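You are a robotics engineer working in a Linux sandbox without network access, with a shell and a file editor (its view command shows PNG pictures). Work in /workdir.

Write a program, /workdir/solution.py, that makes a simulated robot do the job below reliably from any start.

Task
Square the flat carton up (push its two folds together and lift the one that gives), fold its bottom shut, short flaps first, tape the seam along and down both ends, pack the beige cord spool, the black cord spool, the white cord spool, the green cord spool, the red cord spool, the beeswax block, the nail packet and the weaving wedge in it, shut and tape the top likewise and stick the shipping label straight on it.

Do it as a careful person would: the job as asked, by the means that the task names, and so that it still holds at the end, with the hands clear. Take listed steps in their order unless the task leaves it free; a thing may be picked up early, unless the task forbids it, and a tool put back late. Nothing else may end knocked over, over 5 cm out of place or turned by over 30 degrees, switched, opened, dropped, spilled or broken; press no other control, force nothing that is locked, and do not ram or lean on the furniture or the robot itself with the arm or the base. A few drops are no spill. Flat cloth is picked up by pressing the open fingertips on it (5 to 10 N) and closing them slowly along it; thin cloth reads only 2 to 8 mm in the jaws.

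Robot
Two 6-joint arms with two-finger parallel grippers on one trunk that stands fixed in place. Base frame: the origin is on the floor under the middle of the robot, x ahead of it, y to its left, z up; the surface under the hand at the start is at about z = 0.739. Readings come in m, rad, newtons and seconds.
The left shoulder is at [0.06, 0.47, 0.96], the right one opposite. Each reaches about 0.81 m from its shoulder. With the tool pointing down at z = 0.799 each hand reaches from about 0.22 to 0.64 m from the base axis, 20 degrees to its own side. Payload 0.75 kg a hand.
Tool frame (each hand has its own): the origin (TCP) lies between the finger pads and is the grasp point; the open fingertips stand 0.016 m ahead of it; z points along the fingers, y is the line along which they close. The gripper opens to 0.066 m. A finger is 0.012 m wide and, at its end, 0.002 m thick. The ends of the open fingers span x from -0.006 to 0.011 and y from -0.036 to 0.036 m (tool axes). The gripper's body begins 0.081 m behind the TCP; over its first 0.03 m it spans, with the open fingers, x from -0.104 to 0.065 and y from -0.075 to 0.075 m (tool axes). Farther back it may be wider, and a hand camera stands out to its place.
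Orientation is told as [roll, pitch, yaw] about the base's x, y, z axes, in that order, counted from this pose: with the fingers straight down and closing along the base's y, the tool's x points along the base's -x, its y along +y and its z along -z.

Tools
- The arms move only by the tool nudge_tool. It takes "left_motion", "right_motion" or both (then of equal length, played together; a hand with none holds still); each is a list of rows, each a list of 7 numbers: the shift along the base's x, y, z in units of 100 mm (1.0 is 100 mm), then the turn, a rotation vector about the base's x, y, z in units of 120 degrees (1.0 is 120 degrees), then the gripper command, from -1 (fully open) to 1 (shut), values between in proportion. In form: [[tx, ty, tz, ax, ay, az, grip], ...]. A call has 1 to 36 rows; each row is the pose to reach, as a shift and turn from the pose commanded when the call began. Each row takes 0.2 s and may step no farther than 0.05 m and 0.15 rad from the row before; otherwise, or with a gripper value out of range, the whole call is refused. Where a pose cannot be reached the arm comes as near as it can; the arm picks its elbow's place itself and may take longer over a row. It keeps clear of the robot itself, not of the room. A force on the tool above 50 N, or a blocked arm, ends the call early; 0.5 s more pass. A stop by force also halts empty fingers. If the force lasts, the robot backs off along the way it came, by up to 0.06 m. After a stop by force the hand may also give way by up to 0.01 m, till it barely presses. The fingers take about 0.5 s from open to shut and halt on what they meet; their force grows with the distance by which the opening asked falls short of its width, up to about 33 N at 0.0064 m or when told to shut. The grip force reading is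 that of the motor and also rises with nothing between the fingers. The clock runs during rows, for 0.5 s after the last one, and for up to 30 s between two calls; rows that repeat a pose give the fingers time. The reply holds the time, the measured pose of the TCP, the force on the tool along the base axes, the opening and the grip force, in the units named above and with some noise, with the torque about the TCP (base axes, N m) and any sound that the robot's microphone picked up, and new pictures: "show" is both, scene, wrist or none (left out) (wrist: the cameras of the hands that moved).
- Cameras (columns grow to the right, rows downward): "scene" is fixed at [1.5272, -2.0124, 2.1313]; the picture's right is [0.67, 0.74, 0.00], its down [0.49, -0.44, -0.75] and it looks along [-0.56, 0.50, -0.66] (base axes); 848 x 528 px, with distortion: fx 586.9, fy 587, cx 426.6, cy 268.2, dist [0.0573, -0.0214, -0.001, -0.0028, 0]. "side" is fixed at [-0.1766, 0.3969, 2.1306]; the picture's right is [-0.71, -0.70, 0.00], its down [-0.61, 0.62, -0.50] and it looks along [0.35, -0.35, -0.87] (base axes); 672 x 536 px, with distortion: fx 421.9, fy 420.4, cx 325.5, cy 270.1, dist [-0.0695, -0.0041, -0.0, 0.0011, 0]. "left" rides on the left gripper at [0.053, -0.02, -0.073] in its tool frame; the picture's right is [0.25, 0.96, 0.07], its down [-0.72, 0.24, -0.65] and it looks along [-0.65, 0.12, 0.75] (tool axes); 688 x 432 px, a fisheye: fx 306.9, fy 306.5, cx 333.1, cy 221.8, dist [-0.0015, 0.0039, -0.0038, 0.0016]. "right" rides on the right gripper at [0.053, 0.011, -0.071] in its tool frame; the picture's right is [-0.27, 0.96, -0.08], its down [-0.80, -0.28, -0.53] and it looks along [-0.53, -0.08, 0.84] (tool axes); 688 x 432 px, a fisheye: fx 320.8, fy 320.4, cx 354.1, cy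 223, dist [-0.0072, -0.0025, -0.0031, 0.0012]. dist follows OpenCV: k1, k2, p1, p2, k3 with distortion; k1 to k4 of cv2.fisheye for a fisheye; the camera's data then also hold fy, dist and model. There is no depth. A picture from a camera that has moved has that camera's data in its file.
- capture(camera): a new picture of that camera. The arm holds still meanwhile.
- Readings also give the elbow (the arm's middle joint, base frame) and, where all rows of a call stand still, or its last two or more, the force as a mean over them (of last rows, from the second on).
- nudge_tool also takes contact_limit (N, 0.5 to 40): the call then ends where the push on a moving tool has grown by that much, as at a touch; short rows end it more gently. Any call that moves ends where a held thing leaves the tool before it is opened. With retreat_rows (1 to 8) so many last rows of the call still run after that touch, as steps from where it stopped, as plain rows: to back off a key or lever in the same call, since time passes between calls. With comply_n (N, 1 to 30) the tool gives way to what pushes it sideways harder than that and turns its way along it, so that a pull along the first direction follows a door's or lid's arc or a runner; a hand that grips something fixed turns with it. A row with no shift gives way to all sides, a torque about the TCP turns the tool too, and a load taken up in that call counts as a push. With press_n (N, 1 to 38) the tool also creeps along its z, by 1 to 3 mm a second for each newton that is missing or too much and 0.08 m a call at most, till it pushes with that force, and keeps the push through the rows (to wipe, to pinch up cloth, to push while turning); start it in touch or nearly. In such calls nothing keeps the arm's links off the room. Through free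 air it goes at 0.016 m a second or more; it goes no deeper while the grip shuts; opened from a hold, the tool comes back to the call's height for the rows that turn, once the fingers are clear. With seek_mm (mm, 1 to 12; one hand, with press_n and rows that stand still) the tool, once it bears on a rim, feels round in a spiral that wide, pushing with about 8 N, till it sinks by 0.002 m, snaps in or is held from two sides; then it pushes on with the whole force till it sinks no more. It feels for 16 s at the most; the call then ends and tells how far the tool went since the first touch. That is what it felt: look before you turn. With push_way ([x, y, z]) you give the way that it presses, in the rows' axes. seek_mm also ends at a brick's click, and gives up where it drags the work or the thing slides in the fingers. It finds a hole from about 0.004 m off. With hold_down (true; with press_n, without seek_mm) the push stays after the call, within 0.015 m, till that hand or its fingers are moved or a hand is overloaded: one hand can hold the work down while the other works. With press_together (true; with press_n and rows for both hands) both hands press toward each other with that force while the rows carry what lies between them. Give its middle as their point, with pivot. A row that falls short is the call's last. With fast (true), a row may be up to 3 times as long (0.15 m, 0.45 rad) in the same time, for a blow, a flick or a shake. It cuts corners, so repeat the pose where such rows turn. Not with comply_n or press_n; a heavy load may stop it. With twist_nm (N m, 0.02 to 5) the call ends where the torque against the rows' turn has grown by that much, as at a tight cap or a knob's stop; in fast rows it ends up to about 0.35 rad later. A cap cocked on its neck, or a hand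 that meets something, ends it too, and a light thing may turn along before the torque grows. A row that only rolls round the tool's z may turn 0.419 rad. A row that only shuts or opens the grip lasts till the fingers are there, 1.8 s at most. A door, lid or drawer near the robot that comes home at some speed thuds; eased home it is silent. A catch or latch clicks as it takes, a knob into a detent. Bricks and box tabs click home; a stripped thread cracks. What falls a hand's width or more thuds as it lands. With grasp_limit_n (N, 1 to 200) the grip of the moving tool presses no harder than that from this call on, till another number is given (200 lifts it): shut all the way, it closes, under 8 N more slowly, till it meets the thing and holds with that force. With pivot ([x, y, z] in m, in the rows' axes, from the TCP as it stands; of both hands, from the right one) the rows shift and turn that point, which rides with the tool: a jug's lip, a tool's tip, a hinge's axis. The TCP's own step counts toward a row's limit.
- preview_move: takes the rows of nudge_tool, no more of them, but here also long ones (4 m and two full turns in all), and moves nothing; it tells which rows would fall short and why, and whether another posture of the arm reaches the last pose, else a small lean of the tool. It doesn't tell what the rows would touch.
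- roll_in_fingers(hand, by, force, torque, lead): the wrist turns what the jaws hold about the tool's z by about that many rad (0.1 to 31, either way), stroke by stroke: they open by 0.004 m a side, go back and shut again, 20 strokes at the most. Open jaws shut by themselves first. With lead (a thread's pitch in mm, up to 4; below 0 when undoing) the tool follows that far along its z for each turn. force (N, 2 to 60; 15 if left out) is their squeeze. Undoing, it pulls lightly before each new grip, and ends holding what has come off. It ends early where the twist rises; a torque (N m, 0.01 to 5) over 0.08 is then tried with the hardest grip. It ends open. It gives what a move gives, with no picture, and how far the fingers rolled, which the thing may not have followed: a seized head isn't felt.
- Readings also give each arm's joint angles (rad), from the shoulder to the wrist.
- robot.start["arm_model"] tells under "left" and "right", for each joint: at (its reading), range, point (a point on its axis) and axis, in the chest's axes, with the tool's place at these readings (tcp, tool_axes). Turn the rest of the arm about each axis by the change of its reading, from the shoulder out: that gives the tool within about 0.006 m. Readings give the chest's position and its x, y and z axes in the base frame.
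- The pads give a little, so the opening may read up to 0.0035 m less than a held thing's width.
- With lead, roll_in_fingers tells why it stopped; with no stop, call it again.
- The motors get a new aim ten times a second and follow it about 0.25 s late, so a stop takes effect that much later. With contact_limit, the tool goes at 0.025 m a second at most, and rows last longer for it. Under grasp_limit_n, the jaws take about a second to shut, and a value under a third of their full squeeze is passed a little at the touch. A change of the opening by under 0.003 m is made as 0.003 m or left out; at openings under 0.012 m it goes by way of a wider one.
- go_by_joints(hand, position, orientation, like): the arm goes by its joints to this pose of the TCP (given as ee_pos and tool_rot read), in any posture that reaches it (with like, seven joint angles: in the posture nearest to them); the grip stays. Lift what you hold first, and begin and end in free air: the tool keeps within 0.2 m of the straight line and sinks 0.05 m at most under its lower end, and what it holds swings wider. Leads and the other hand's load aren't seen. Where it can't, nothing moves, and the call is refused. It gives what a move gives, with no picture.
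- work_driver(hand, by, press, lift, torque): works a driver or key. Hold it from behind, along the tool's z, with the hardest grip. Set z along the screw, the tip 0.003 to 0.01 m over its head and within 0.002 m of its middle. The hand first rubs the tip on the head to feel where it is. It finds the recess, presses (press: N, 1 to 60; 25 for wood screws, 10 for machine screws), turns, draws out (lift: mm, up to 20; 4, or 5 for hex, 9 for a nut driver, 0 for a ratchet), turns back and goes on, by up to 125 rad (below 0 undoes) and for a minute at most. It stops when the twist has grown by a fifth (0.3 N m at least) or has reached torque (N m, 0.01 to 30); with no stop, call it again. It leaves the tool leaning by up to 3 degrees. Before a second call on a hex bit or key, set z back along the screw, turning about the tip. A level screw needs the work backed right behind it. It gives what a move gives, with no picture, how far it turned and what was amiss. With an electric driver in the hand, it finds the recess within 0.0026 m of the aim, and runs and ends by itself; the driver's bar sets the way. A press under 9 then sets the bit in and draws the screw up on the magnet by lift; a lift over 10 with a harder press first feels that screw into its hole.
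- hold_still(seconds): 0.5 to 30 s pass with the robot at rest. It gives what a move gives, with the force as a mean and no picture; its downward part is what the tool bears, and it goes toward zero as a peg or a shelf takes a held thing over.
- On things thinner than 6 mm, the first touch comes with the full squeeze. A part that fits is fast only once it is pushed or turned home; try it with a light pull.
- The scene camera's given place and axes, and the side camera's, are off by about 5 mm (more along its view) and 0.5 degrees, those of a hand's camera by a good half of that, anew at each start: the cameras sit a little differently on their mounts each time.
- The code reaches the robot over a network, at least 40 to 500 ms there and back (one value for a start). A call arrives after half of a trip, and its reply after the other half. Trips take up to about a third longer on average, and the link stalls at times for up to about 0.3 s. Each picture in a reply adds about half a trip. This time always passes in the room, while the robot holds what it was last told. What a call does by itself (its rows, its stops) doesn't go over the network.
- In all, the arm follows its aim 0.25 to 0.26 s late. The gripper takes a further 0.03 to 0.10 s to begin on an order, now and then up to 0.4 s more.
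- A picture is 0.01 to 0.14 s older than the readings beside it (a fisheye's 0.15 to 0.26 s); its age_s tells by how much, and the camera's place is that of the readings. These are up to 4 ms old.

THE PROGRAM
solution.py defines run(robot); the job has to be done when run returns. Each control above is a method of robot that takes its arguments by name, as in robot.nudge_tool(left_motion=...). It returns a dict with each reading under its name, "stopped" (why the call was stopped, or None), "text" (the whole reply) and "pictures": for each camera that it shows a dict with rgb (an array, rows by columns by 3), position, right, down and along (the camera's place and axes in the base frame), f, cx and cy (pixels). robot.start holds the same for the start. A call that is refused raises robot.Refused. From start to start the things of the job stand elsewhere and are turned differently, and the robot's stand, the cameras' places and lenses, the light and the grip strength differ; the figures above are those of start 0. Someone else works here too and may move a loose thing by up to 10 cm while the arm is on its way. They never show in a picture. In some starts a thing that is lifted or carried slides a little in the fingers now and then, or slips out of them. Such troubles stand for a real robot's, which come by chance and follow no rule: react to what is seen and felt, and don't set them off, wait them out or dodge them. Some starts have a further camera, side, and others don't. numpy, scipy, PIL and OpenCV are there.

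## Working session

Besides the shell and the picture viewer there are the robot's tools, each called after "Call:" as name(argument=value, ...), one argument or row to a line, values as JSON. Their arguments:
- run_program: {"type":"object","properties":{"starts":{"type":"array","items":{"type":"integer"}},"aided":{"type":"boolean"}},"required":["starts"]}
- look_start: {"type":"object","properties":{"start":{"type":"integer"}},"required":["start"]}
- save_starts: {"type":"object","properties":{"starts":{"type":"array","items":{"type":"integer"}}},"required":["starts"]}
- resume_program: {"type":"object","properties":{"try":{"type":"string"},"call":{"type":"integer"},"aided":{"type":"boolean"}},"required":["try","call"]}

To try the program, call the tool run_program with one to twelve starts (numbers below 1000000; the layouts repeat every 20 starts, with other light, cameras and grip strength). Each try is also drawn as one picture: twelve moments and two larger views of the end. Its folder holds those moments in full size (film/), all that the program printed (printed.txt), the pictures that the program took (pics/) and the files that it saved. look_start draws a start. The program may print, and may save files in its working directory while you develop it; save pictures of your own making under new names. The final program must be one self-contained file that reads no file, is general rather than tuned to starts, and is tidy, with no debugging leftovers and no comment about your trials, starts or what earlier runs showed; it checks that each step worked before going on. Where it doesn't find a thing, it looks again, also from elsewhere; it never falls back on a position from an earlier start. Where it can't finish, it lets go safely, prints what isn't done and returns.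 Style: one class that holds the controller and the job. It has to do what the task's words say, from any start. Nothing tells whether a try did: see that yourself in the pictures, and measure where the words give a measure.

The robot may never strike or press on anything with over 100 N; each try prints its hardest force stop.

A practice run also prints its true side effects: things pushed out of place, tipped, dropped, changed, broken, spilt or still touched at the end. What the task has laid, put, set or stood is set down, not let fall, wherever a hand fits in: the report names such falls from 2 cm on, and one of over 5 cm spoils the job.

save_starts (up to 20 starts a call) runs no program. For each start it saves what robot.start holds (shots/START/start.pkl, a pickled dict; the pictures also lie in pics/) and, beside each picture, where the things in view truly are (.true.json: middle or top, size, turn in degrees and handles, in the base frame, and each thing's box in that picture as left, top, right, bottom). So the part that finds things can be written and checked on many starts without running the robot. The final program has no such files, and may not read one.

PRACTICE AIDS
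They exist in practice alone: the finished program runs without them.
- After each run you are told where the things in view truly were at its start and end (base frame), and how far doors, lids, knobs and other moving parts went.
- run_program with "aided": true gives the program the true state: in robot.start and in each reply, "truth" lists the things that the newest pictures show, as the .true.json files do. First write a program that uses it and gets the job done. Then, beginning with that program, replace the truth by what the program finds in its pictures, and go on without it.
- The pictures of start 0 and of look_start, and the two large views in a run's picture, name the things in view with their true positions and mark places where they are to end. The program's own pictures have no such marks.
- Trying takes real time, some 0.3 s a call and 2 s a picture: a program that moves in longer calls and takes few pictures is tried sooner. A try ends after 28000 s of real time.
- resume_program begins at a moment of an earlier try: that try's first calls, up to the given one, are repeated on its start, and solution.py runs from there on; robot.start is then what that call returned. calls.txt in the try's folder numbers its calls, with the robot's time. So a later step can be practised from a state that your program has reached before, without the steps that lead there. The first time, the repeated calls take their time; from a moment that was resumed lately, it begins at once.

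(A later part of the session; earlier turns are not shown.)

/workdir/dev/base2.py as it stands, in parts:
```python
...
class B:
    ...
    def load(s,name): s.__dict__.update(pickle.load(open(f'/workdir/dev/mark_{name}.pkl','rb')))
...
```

View /workdir/pics/a.png

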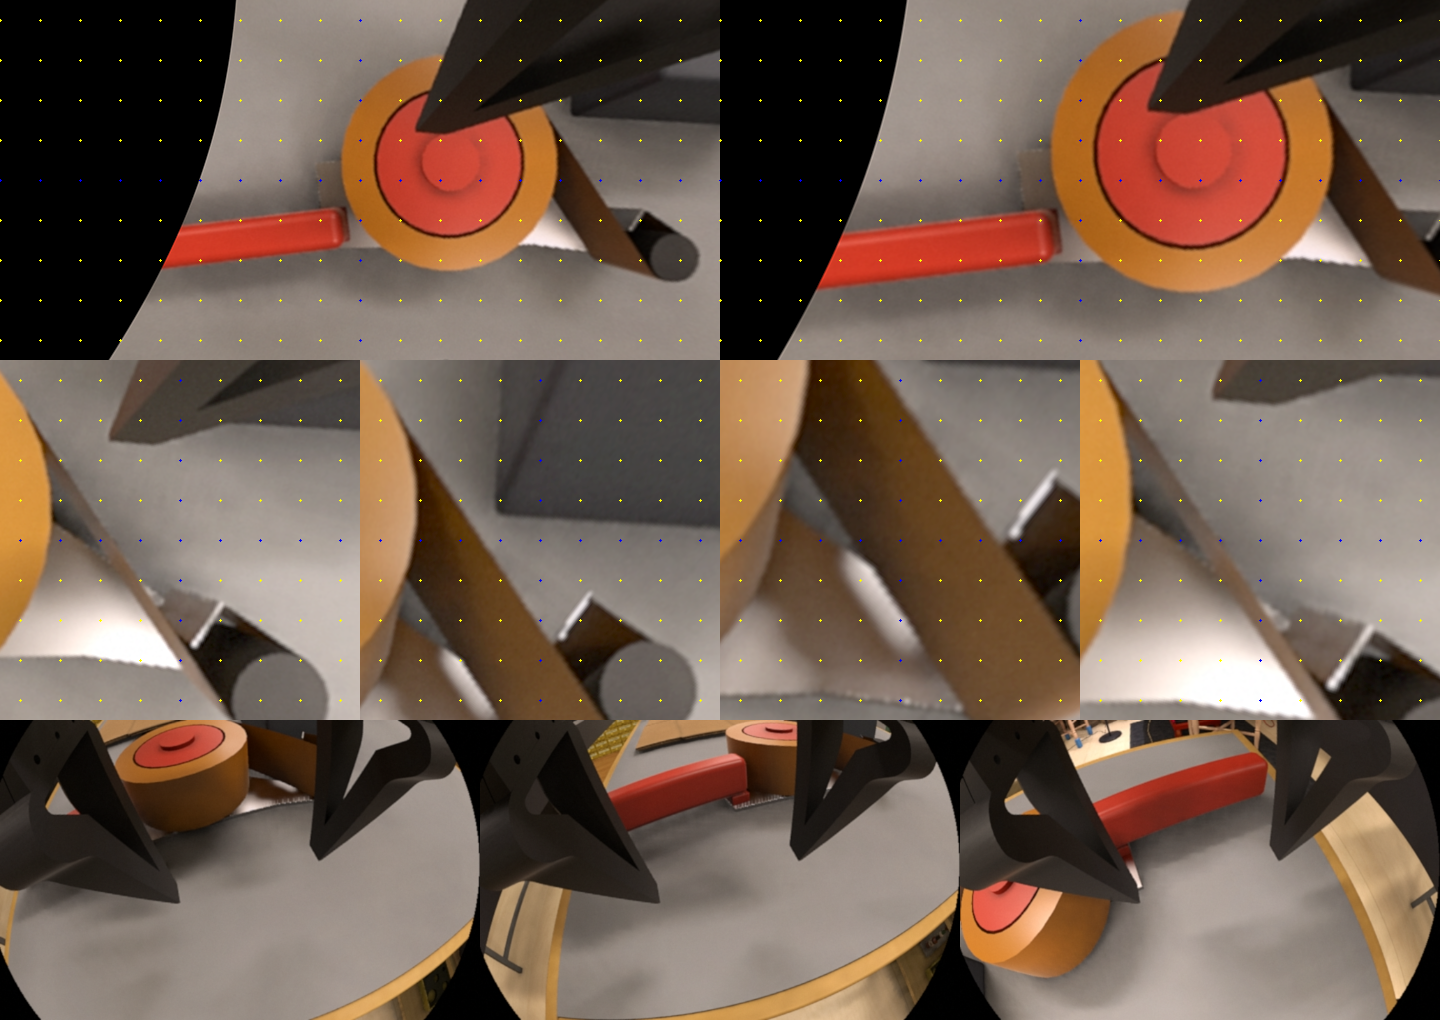

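```bash
cd /workdir && ls dev dev/src runs
```

```text
dev:
base0.py
base1.py
base2.py
cal1.pkl
cal1.py
cal2.py
cal3.py
calib.pkl
cam0.py
e1.py
e2.py
e3.py
e4.py
e5.py
e6.py
fr.py
kin0.py
mark_sq90.pkl
mk.sh
mont.py
src
t1.py
t2.py
t3.py
t4.py
v.py

dev/src:
00_head.py

runs:
002_start0
003_start0
004_start0
004_start11
004_start3
005_start0
006_start0
007_start0
008_start0
```

```bash
cd /workdir && cat dev/src/00_head.py dev/base2.py dev/e5.py dev/mk.sh dev/v.py dev/mont.py
```

```text
"""Square up a flat carton, tape its bottom, pack it, tape its top and label it."""
import cv2
import numpy as np
from scipy.ndimage import map_coordinates
from scipy.optimize import least_squares
from scipy.spatial.transform import Rotation

X, Y, Z = np.eye(3)
DOWN = np.diag([-1.0, 1.0, -1.0])
HANDS = ("left", "right")
SIDE = {"left": 1, "right": -1}
JOINTS = [0, 1, 3, 4, 5, 6]
OPEN = 0.066


def unit(v):
    v = np.asarray(v, float)
    return v / np.linalg.norm(v, axis=-1, keepdims=True)


def exp_rot(w):
    return cv2.Rodrigues(np.asarray(w, float))[0]


def log_rot(R):
    return Rotation.from_matrix(R).as_rotvec()


def rot(axis, degrees):
    return exp_rot(unit(axis) * np.radians(degrees))


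def tool_axes(z, y):
    """Tool axes with the fingers along z, closing as nearly along y as they can."""
    z = unit(z)
    y = unit(y - z * np.dot(y, z))
    return np.stack([np.cross(y, z), y, z], 1)


def arm_of(model, chest):
    return dict(at=np.array(model["at"])[JOINTS], range=np.array(model["range"])[JOINTS],
                point=np.array(model["point"])[JOINTS] + chest, axis=unit(np.array(model["axis"])[JOINTS]),
                tcp=np.array(model["tcp"]) + chest,
                tool=Rotation.from_matrix(np.array(model["tool_axes"]).T).as_matrix())


def chain(arm, q):
    """TCP, tool axes, and a point on and the direction of each joint's axis."""
    R, t, points, axes = np.eye(3), np.zeros(3), np.empty((6, 3)), np.empty((6, 3))
    for i in range(6):
        points[i], axes[i] = R @ arm["point"][i] + t, R @ arm["axis"][i]
        R = R @ exp_rot(arm["axis"][i] * (q[i] - arm["at"][i]))
        t = points[i] - R @ arm["point"][i]
    return R @ arm["tcp"] + t, R @ arm["tool"], points, axes


def jacobian(p, points, axes):
    return np.r_[np.cross(axes, p - points).T, axes.T]


def solve_ik(arm, p, R, q):
    """Joint angles near q that give the pose, or None."""
    weight = np.array([1, 1, 1, 0.2, 0.2, 0.2])
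    low, high = arm["range"][:, 0] + 0.04, arm["range"][:, 1] - 0.04
    low[2] = 0.3
    for _ in range(80):
        at, turned, points, axes = chain(arm, q)
        miss = np.r_[p - at, log_rot(R @ turned.T)] * weight
        if np.abs(miss).max() < 1e-4:
            return q
        J = jacobian(at, points, axes) * weight[:, None]
        step = J.T @ np.linalg.solve(J @ J.T + 1e-5 * np.eye(6), miss)
        q = np.clip(q + step * min(1, 0.3 / np.abs(step).max()), low, high)
    return None


import pickle, os, time, sys
np.set_printoptions(precision=3,suppress=True,linewidth=200)
LOG=open('log.txt','w',buffering=1)
def log(*a): print(*a,file=LOG)
def tip(p,R,y=0,g=None,f=None):
    r=(p-R@[.003,y,.015],R)
    return r+(g,f) if f is not None else r if g is None else r+(g,)
class B:
    K=np.array([78,230,280,56,130,30.]); LAG=np.array([.0026,.012,.008,.004,.0055,.003]); BIAS=np.array([0,.0155,.0087,0,0,0])
    def __init__(s,robot):
        s.r=robot; s.o=robot.start; s.log=[]; s.calls=[]; s.t0=time.time(); s.n=0
        s.st=int(os.getcwd().split('start')[-1].split('_')[0])
        S=pickle.load(open(f'/workdir/shots/{s.st%20}/start.pkl','rb'))
        s.arm={h:arm_of(S['arm_model'][h],S['chest position']) for h in HANDS}
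        C=pickle.load(open('/workdir/dev/calib.pkl','rb'))[s.st]; s.off={h:C[h][:6] for h in HANDS}; s.F=C['F']
        s.aim={h:s.q(h) for h in HANDS}; s.sent={h:s.q(h)-s.off[h] for h in HANDS}; s.trim={h:np.zeros(6) for h in HANDS}
        s.push={h:np.zeros(3) for h in HANDS}; s.lead={h:np.zeros(6) for h in HANDS}
        s.gap={h:0 if s.o[h+'_finger_force']>3 else s.o[h+'_finger_gap'] for h in HANDS}
    def q(s,h): return np.array(s.o[h+'_joint angles'])[JOINTS]+s.off[h]
    def pose(s,h): return chain(s.arm[h],s.q(h))[:2]
    def goal(s,h): return chain(s.arm[h],s.aim[h])[:2]
    def move(s,step=0.025,turn=.1,hold=0,**kw):
        goals={h:kw.pop(h) for h in HANDS if h in kw}
        goals={h:(g if isinstance(g,list) else [g]) for h,g in goals.items()}
        path={h:[] for h in goals}; last={h:s.goal(h) for h in goals}; q=dict(s.aim)
        for k in range(max(map(len,goals.values()))):
            n=1
            for h,g in goals.items():
                p0,R0=last[h]; g=g[min(k,len(g)-1)]
                n=max(n,int(np.ceil(np.linalg.norm(g[0]-p0)/step)),int(np.ceil(np.linalg.norm(log_rot(g[1]@R0.T))/turn)))
            for h,g in goals.items():
                p0,R0=last[h]; g=g[min(k,len(g)-1)]
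                if len(g)>2 and g[2] is not None: s.gap[h]=g[2]
                f0=s.push[h]
                if len(g)>3: s.push[h]=np.array(g[3],float)
                w=log_rot(g[1]@R0.T)
                for i in range(1,n+1):
                    qq=solve_ik(s.arm[h],p0+(g[0]-p0)*i/n,exp_rot(w*i/n)@R0,q[h])
                    if qq is None: raise RuntimeError(f'no ik {h} wp{k} {i}/{n} {g[0]} {q[h]}')
                    q[h]=qq; path[h].append((qq,s.gap[h],f0+(s.push[h]-f0)*i/n))
                last[h]=(np.array(g[0],float),g[1])
        for h in path: path[h]+=[path[h][-1]]*hold
        return s.play(path,**kw)
    def play(s,path,quiet=False,**kw):
        N=len(next(iter(path.values())))
        for a in range(0,N,36):
            args={}
            for h in path:
                p0,R0=chain(s.arm[h],s.sent[h])[:2]; rows=[]; qs=[s.sent[h]]
                for q,g,*f in path[h][a:a+36]:
                    p,R,P,A=chain(s.arm[h],q); ff=jacobian(p+.012*R[:,2],P,A)[:3].T@(f[0] if f else s.push[h])/s.K
                    s.lead[h]=np.clip(s.lead[h]+3*(q-s.aim[h]),-s.LAG,s.LAG); s.aim[h]=q; s.sent[h]=q-s.off[h]+s.trim[h]+s.lead[h]-s.BIAS+ff; p,R=chain(s.arm[h],s.sent[h])[:2]; qs.append(s.sent[h])
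                    rows.append([*(p-p0)*10,*log_rot(R@R0.T)/np.radians(120),float(np.clip(1-2*g/OPEN,-1,1))])
                args[h+'_motion']=rows; s.calls.append([h,np.array(qs),s.q(h)-s.off[h]])
            s.o=s.r.nudge_tool(**args,**kw); s.n+=1
            for i,h in enumerate(path):
                s.calls[i-len(path)]+=[s.q(h)-s.off[h],np.r_[s.o[h+'_wrist_force'],s.o[h+'_ft_torque']]]
                if not quiet: s.say(h)
            s.extra()
            if s.o['stopped']:
                for h in path: s.aim[h]=s.q(h); s.sent[h]=s.q(h)-s.off[h]; s.trim[h]=np.zeros(6)
                break
        return s.o
    def settle(s,*hs,tol=.0015,n=5):
        for i in range(n):
            bad=[h for h in hs if np.linalg.norm(s.pose(h)[0]-s.goal(h)[0])>tol]
            if not bad: break
            for h in bad: s.trim[h]=s.trim[h]+np.clip(s.aim[h]-s.q(h),-.04,.04)
            s.play({h:[(s.aim[h],s.gap[h])]*2 for h in bad},quiet=True)
        for h in hs: s.say(h)
    def extra(s):
        for l in s.o['text'].split('\n'):
            if not l.startswith(('left_','right_','time','chest','left joints allow','right joints allow','stops so far')): log('   TEXT:',l)
    def say(s,h):
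        p,R=s.pose(h); a,b=s.goal(h)
        log('#%d'%s.n,h[0],'t%.0f'%s.o['time'],p,'e',((p-a)*1000).round().astype(int),np.degrees(log_rot(R@b.T)).round(1),'F',np.round(s.o[h+'_wrist_force']).astype(int),'gap%.0f'%(s.o[h+'_finger_gap']*1000),'q',s.q(h).round(1))
    def ik(s,h,p,R,like=None):
        sol=[]
        for q4 in(0,1.5,-1.5,2.8,-2.8):
            for q5 in(1,-1):
                for q6 in(-2,0,2):
                    q=solve_ik(s.arm[h],p,R,np.array([.5,.4,1.6,q4,q5,q6]))
                    if q is not None: sol.append(q)
        like=np.array([0,0,0,0,1.,0]) if like is None else like
        return min(sol,key=lambda q:((q-like)**2).sum())
    def jump(s,h,p,R,like=None):
        q=s.ik(h,np.array(p,float),R,like); s.aim[h]=q; s.trim[h]=np.zeros(6); s.sent[h]=q-s.off[h]-s.BIAS; p,R=chain(s.arm[h],s.sent[h])[:2]
        s.o=s.r.go_by_joints(hand=h,position=list(p),orientation=list(Rotation.from_matrix(R@DOWN).as_euler('xyz')),like=list(np.insert(s.sent[h],2,0))); s.n+=1
        s.say(h); s.extra()
    def grip(s,h,g,hold=3,**kw): return s.move(**{h:(*s.goal(h),g)},hold=hold,**kw)
    def shift(s,h,d,**kw): p,R=s.goal(h); return s.move(**{h:(p+d,R)},**kw)
    def wait(s,t): s.o=s.r.hold_still(seconds=t); s.n+=1; s.extra()
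    def cap(s,c,name=None):
        o=s.r.capture(camera=c); s.n+=1
        s.log.append((c,{k:v for k,v in s.o.items() if k!='pictures'},o))
        cv2.imwrite('c%02d_%s.png'%(len(s.log)-1,c),o['pictures'][c]['rgb'][...,::-1]); log('  cap',len(s.log)-1,c)
        if 'truth' in o: s.truth(o)
        return o
    def truth(s,o=None,show=True):
        o=o or s.o
        T={t['name'].replace('flat carton ',''):t for t in o.get('truth') or []}
        if show:
            c=T.get('flat carton',{}); i=T.get('inside',{})
            log('   TRUTH',c.get('centre'),c.get('yaw'),c.get('tilt'),i.get('top'),i.get('yaw'),' '.join('%s=%.0f'%(n[0]+n.split()[1][0].upper(),t['now']) for n,t in T.items() if 'now' in t and abs(t['now'])>.5))
        return T
    def mark(s,name):
        pickle.dump({k:v for k,v in s.__dict__.items() if k not in('r','o','log','calls')},open(f'/workdir/dev/mark_{name}.pkl','wb')); log('MARK',name,s.n)
    def load(s,name): s.__dict__.update(pickle.load(open(f'/workdir/dev/mark_{name}.pkl','rb')))
    def save(s): pickle.dump((s.log,s.calls),open('log.pkl','wb'))
def run(robot):
    b=B(robot)
    try: exp(b)
    except Exception as e:
        import traceback; log(traceback.format_exc()[-700:])
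    finally: b.save()
def exp(b):
    c,u,v=b.F; A=c+.12*v; C=c-.29*v
    RL=tool_axes(-Z-.5*v,v); RR=tool_axes(-Z+.6*v,v)
    b.jump('left',*tip(A+.02*v+.06*Z,RL)); b.jump('right',*tip(C-.02*v+.06*Z,RR))
    b.move(left=tip(A+.008*v+.003*Z,RL,g=0),right=tip(C-.008*v+.009*Z,RR,g=0),step=.01)
    b.move(left=tip(A+.002*Z,RL),right=tip(C+.009*Z,RR),step=.003)
    b.move(left=tip(A+.002*Z,RL,f=-18*v-2*Z),right=tip(C+.009*Z,RR,f=18*v),hold=3); b.truth()
    def at(a,F):
        a=np.radians(a); P=c-.12*v+.004*Z+.17*(-v*np.cos(a)+Z*np.sin(a)); d=unit(A-P)
        RL=tool_axes(-Z-max(.5,np.tan(a-np.radians(42)))*v,v); RR=tool_axes(-Z+(.6+.4*a)*v,v)
        return tip(A+.002*Z+.002*v,RL,f=-F*(d@v)*v-2*Z),tip(P,RR,f=F*d)
    def arc(L):
        W=[at(*x) for x in L]; b.move(left=[w[0] for w in W],right=[w[1] for w in W],step=.004); b.truth()
    arc([(6,18),(12,15)])
    arc([(20,10),(30,7),(40,6),(50,5)]); b.cap('side')
    arc([(60,5),(70,5),(80,5)]); b.cap('left');b.cap('right'); b.cap('side')
    arc([(90,5)]); b.mark('sq90')
    b.move(right=(*b.goal('right'),0,[0,0,0]),left=(*b.goal('left'),0,[0,0,0]))
    for k in range(3): b.shift('right',-.025*v,step=.005); b.truth()
    b.wait(5); b.truth(); b.wait(20); b.cap('side'); b.cap('right')
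cd /workdir; cat dev/src/00_head.py dev/base2.py dev/$1.py > solution.py
import sys; sys.path.insert(0,'/workdir/dev')
from cam0 import *
exec(open('/workdir/dev/src/00_head.py').read())
np.set_printoptions(precision=4,suppress=True,linewidth=200)
def last(): return sorted(glob.glob('/workdir/runs/*'))[-1]
class V:
    def __init__(s,d=None):
        d=d or last(); st=int(d.split('start')[-1].split('_')[0]); s.L,s.C=pickle.load(open(d+'/log.pkl','rb'))
        S=pickle.load(open(f'/workdir/shots/{st}/start.pkl','rb')); s.cal=pickle.load(open('/workdir/dev/calib.pkl','rb'))[st]
        s.arm={h:arm_of(S['arm_model'][h],S['chest position']) for h in HANDS}
    def tool(s,i,h): return chain(s.arm[h],np.array(s.L[i][1][h+'_joint angles'])[JOINTS]+s.cal[h][:6])[:2]
    def cam(s,i):
        h,o,c=s.L[i]; p=c['pictures'][h]; Rc=np.array([p['right'],p['down'],p['along']]).T
        if h not in HANDS: return p,p['position'],Rc
        q=np.array(o[h+'_joint angles'])[JOINTS]; a,R=chain(s.arm[h],q)[:2]
        z=s.cal[h]; a2,R2=s.tool(i,h)
        return p,a2+R2@(R.T@(p['position']-a)+z[6:9]),R2@exp_rot(z[9:])@R.T@Rc
    def ortho(s,i,o,right,up,w,h,sc,grid=20,gamma=1):
        p,pos,R=s.cam(i); U,W=np.meshgrid((np.arange(w)-w//2)/sc/1000,(h//2-np.arange(h))/sc/1000)
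        P=(o+U[...,None]*right+W[...,None]*up).reshape(-1,3)
        m=proj(p,P,pos,R).reshape(h,w,2).astype(np.float32)
        im=cv2.remap(p['rgb'][...,::-1],m[...,0],m[...,1],cv2.INTER_CUBIC); im=(255*(im/255.)**gamma).astype(np.uint8)
        for x in range(-30*grid,30*grid,grid):
            for z in range(-30*grid,30*grid,grid): cv2.circle(im,(int(w//2+x*sc),int(h//2+z*sc)),1,(255,0,0) if x==0 or z==0 else (0,255,255),-1)
        return im
import sys,cv2,numpy as np
out=sys.argv[1]; cols=int(sys.argv[2]); sc=float(sys.argv[3]); fs=sys.argv[4:]
ims=[]
for f in fs:
    crop=None
    if ':' in f: f,c=f.split(':'); crop=list(map(int,c.split(',')))
    im=cv2.imread(f)
    if crop: im=im[crop[1]:crop[3],crop[0]:crop[2]]
    im=cv2.resize(im,None,fx=sc,fy=sc,interpolation=cv2.INTER_CUBIC if sc>1 else cv2.INTER_AREA)
    cv2.putText(im,f.split('/')[-1][:-4],(3,13),0,.45,(0,255,255),1); ims.append(im)
H=max(i.shape[0] for i in ims);W=max(i.shape[1] for i in ims)
R=-(-len(ims)//cols); M=np.zeros((R*H,cols*W,3),np.uint8)
for k,i in enumerate(ims): M[k//cols*H:k//cols*H+i.shape[0],k%cols*W:k%cols*W+i.shape[1]]=i
cv2.imwrite(out,M)
```

View /workdir/start0/pics/000_scene.png

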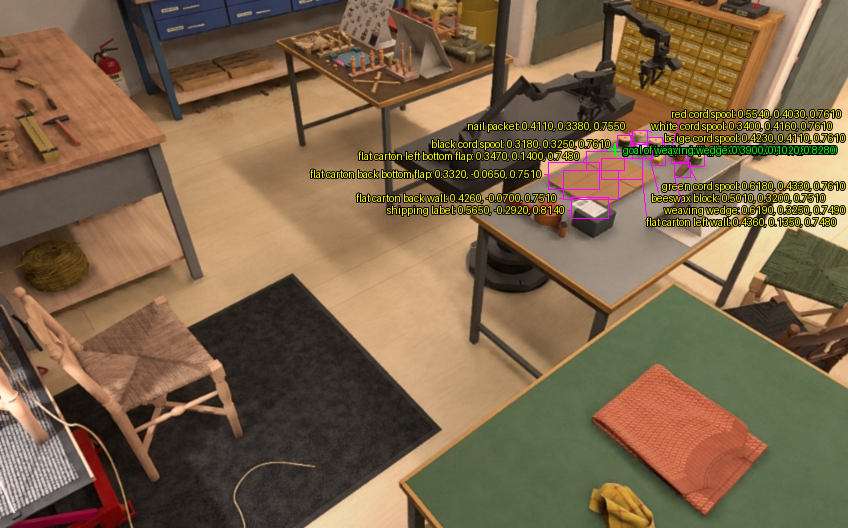

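```bash
cd /workdir && ls runs/007_start0 runs/008_start0 && cat runs/007_start0/log.txt | cut -c1-220 | tail -32 && python3 dev/mont.py /tmp/m.png 2 1 start0/pics/000_side.png start0/pics/000_right.png start0/pics/000_left.png runs/007_start0/c03_side.png
```

```text
runs/007_start0:
c00_side.png
c01_left.png
c02_right.png
c03_side.png
c04_side.png
c05_right.png
calls.txt
film
film.png
log.pkl
log.txt
pics
printed.txt
solution.py

runs/008_start0:
c00_right.png
c01_right.png
c02_right.png
c03_right.png
c04_right.png
c05_right.png
c06_right.png
calls.txt
film
film.png
log.pkl
log.txt
pics
printed.txt
solution.py
   TRUTH [0.434, 0.101, 0.741] -93.0 0 [0.389, 0.103, 0.828] -93.0 lW=12 bW=168
#7 l t20 [0.447 0.228 0.754] e [2 0 0] [-0.2 -0.1  0.4] F [0 3 5] gap0 q [ 0.4  0.6  1.8  0.8  0.7 -0.3]
#7 r t20 [ 0.428 -0.14   0.885] e [2 0 1] [-0.1  0.1 -0.1] F [ 1 -3 -1] gap0 q [ 0.5  0.4  1.8  1.   0.8 -0.2]
   TRUTH [0.434, 0.1, 0.741] -93.0 0 [0.39, 0.102, 0.828] -93.0 lW=51 bW=129
  cap 0 side
   TRUTH [0.434, 0.1, 0.741] -93.0 0 [0.39, 0.102, 0.828] -93.0 lW=51 bW=129
#9 l t26 [0.447 0.23  0.758] e [ 2 -1  5] [0.1 0.3 0.8] F [-2  4 15] gap0 q [ 0.3  0.7  1.8  1.   0.8 -0.6]
#9 r t26 [ 0.43  -0.058  0.921] e [0 3 1] [ 0.2 -0.1 -0.2] F [-3 -6  5] gap0 q [ 0.6  0.5  1.6  1.1  0.7 -0. ]
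   TRUTH [0.432, 0.098, 0.745] -93.0 2 [0.388, 0.098, 0.831] -93.0 lW=84 bW=96
  cap 1 left
   TRUTH [0.432, 0.098, 0.745] -93.0 2 [0.388, 0.098, 0.831] -93.0 lW=84 bW=96
  cap 2 right
   TRUTH [0.432, 0.098, 0.745] -93.0 2 [0.388, 0.098, 0.831] -93.0 lW=84 rW=84
  cap 3 side
   TRUTH [0.432, 0.098, 0.745] -93.0 2 [0.388, 0.098, 0.831] -93.0 lW=84 rW=84
#13 l t31 [0.455 0.228 0.777] e [10 -4 26] [-0.9  1.6  3.8] F [-10   6  42] gap0 q [ 0.2  0.7  1.8  1.3  0.9 -0.7]
#13 r t31 [ 0.429 -0.027  0.922] e [-2  4  0] [0.  0.2 0.2] F [-2 -4  3] gap0 q [ 0.7  0.5  1.6  1.1  0.7 -0. ]
   TRUTH [0.434, 0.096, 0.755] -96.0 7 [0.389, 0.09, 0.841] -96.0 lW=100 rW=100
MARK sq90 13
#14 l t32 [0.455 0.228 0.777] e [10 -5 26] [-1.4  1.6  3.6] F [-11   3  40] gap0 q [ 0.2  0.7  1.8  1.3  0.9 -0.7]
#14 r t32 [ 0.431 -0.029  0.922] e [0 3 0] [ 0.1  0.2 -0.2] F [-4 -4  2] gap0 q [ 0.7  0.5  1.6  1.1  0.7 -0. ]
#15 r t34 [ 0.43  -0.058  0.921] e [ 0 -1 -1] [-0.1  0.  -0. ] F [ 6  4 -1] gap0 q [ 0.6  0.5  1.6  1.1  0.7 -0.1]
   TRUTH [0.437, 0.096, 0.755] -95.0 7 [0.392, 0.089, 0.842] -95.0 lW=90 rW=90
#16 r t36 [ 0.429 -0.083  0.919] e [ 0 -1 -4] [-0.2  0.  -0.2] F [ 5  4 -2] gap0 q [ 0.6  0.4  1.7  1.1  0.8 -0.2]
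   TRUTH [0.437, 0.095, 0.755] -95.0 7 [0.392, 0.089, 0.841] -95.0 lW=81 rW=81
#17 r t38 [ 0.427 -0.107  0.922] e [-1  0 -1] [-0.1  0.3 -0.2] F [ 6  4 -3] gap0 q [ 0.5  0.4  1.8  1.2  0.8 -0.2]
   TRUTH [0.438, 0.095, 0.753] -95.0 6 [0.392, 0.09, 0.839] -95.0 lW=34 bW=146
   TRUTH [0.438, 0.095, 0.753] -95.0 6 [0.393, 0.09, 0.839] -95.0 lW=34 bW=146
  cap 4 side
   TRUTH [0.438, 0.095, 0.753] -95.0 6 [0.393, 0.09, 0.839] -95.0 lW=34 bW=146
  cap 5 right
   TRUTH [0.438, 0.095, 0.753] -95.0 6 [0.393, 0.09, 0.839] -95.0 lW=34 bW=146
```

View /tmp/m.png

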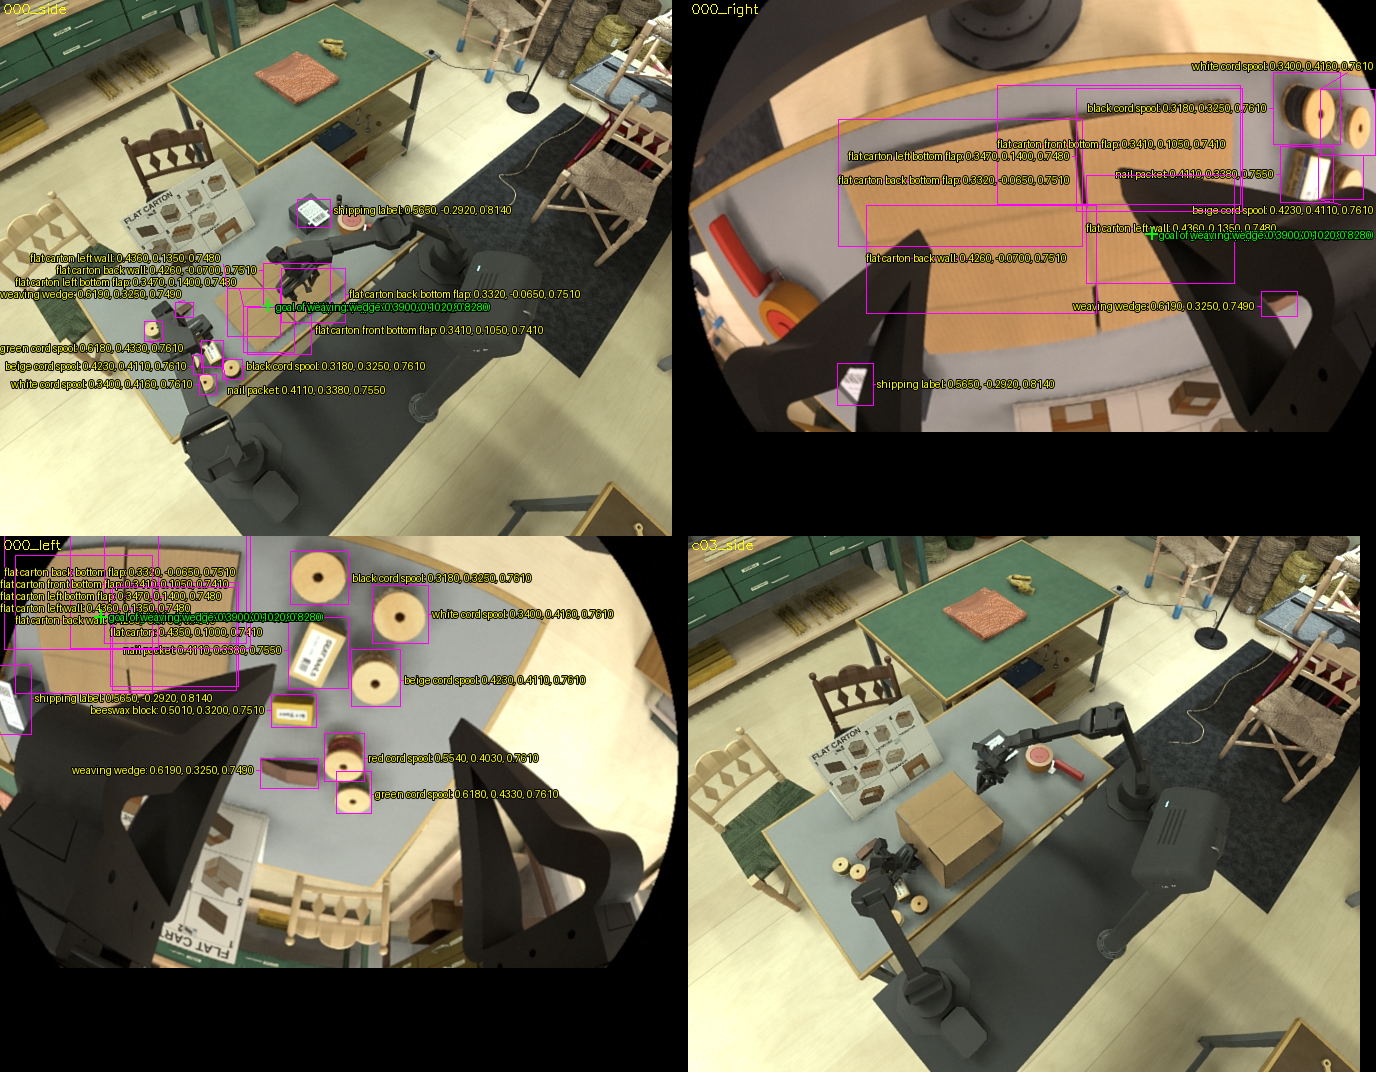

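```bash
cd /workdir && python3 -c "
import json,glob
f=sorted(glob.glob('shots/0/pics/*side*.true.json'))[0]
for t in json.load(open(f)):
    if 'carton' in t['name'] or 'label' in t['name'] or 'gun' in t['name'] or 'goal' in t['name']: print({k:v for k,v in t.items() if k not in ('box',)})
"
```

```text
Traceback (most recent call last):
  File "<string>", line 5, in <module>
    if 'carton' in t['name'] or 'label' in t['name'] or 'gun' in t['name'] or 'goal' in t['name']: print({k:v for k,v in t.items() if k not in ('box',)})
                   ~^^^^^^^^
TypeError: string indices must be integers, not 'str'
```

```bash
cd /workdir && python3 -c "
import json,glob
f=sorted(glob.glob('shots/0/pics/*side*.true.json'))[0]
J=json.load(open(f)); print(J.keys())
for k,L in J.items():
  if isinstance(L,list):
    for t in L:
      print(str({k:v for k,v in t.items() if k not in ('box',)})[:420])
  else: print(k,L)
"; cat runs/007_start0/printed.txt | head -30; ls /tmp/*.png
```

```text
dict_keys(['time_s', 'things'])
time_s 0.0
{'name': 'flat carton', 'centre': [0.435, 0.1, 0.741], 'size': [0.24, 0.101, 0.004], 'yaw': -93.0, 'tilt': 0, 'foot_top_z': [0.739, 0.743]}
{'name': 'beige cord spool', 'centre': [0.423, 0.411, 0.761], 'size': [0.054, 0.054, 0.045], 'yaw': -72.0, 'tilt': 0, 'foot_top_z': [0.739, 0.784]}
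{'name': 'flat carton inside', 'top': [0.39, 0.102, 0.828], 'size': [0.228, 0.158], 'yaw': -93.0}
{'name': 'black cord spool', 'centre': [0.318, 0.325, 0.761], 'size': [0.054, 0.054, 0.045], 'yaw': -52.0, 'tilt': 0, 'foot_top_z': [0.739, 0.784]}
{'name': 'white cord spool', 'centre': [0.34, 0.416, 0.761], 'size': [0.054, 0.054, 0.045], 'yaw': 34.0, 'tilt': 0, 'foot_top_z': [0.739, 0.784]}
{'name': 'green cord spool', 'centre': [0.618, 0.433, 0.761], 'size': [0.054, 0.054, 0.045], 'yaw': 58.0, 'tilt': 0, 'foot_top_z': [0.739, 0.784]}
{'name': 'red cord spool', 'centre': [0.554, 0.403, 0.761], 'size': [0.054, 0.054, 0.045], 'yaw': 98.0, 'tilt': 0, 'foot_top_z': [0.739, 0.784]}
{'name': 'beeswax block', 'centre': [0.501, 0.32, 0.751], 'size': [0.056, 0.033, 0.024], 'yaw': -81.0, 'tilt': 0, 'foot_top_z': [0.739, 0.763]}
{'name': 'nail packet', 'centre': [0.411, 0.338, 0.755], 'size': [0.072, 0.043, 0.031], 'yaw': -13.0, 'tilt': 0, 'foot_top_z': [0.739, 0.771]}
{'name': 'weaving wedge', 'centre': [0.619, 0.325, 0.749], 'size': [0.094, 0.029, 0.02], 'yaw': -83.0, 'tilt': 0, 'foot_top_z': [0.739, 0.759]}
{'name': 'shipping label', 'centre': [0.565, -0.292, 0.814], 'size': [0.076, 0.114, 0.0], 'yaw': -93.0, 'tilt': 0, 'foot_top_z': [0.814, 0.815]}
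{'name': 'flat carton back bottom flap', 'centre': [0.332, -0.065, 0.751], 'handles': [[0.295, -0.102, 0.751]], 'moves': 'turns', 'axis': [-0.05, -1.0, 0.0], 'pivot': [0.375, -0.067, 0.751], 'now': 0.0, 'shut_open': [90.0, 0.0]}
{'name': 'flat carton front bottom flap', 'centre': [0.341, 0.105, 0.741], 'handles': [[0.308, 0.145, 0.741]], 'moves': 'turns', 'axis': [0.05, 1.0, 0.0], 'pivot': [0.384, 0.102, 0.741], 'now': 0.0, 'shut_open': [90.0, 0.0]}
{'name': 'flat carton left bottom flap', 'centre': [0.347, 0.14, 0.748], 'handles': [[0.31, 0.114, 0.749]], 'moves': 'turns', 'axis': [-0.05, -1.0, 0.03], 'pivot': [0.39, 0.137, 0.748], 'now': 0.0, 'shut_open': [90.0, 0.0]}
{'name': 'flat carton back wall', 'centre': [0.426, -0.07, 0.751], 'moves': 'turns', 'axis': [-1.0, 0.05, 0.0], 'pivot': [0.42, -0.19, 0.749], 'now': 178.0, 'shut_open': [90.0, 0.0]}
{'name': 'flat carton left wall', 'centre': [0.436, 0.135, 0.748], 'moves': 'turns', 'axis': [-1.0, 0.05, 0.0], 'pivot': [0.432, 0.05, 0.749], 'now': 2.0, 'shut_open': [90.0, 0.0]}
/tmp/m.png
```

```bash
cd /workdir && cat dev/e6.py && python3 dev/mont.py /tmp/m.png 2 1 runs/008_start0/c0[0-5]_right.png
```

```text
def exp(b):
    b.jump('right',[.33,-.42,.92],rot(Y,15)@DOWN); b.cap('right')
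    log([t for t in b.log[-1][2]['truth'] if 'gun' in t['name']])
    b.move(right=([.43,-.42,.88],rot(Y,20)@DOWN)); b.cap('right')
    b.move(right=([.52,-.41,.84],rot(Y,20)@DOWN)); b.cap('right')
    b.move(right=([.50,-.46,.84],rot(Z,70)@rot(Y,15)@DOWN)); b.cap('right')
    b.move(right=([.46,-.51,.80],rot(Z,90)@DOWN)); b.cap('right')
    b.move(right=([.34,-.53,.79],rot(Z,90)@rot(Y,-10)@DOWN)); b.cap('right')
    b.move(right=([.34,-.53,.9],rot(Z,90)@DOWN))
    b.move(right=([.33,-.36,.88],rot(Z,-90)@DOWN))
    b.move(right=([.33,-.36,.80],rot(Z,-90)@DOWN)); b.cap('right')
```

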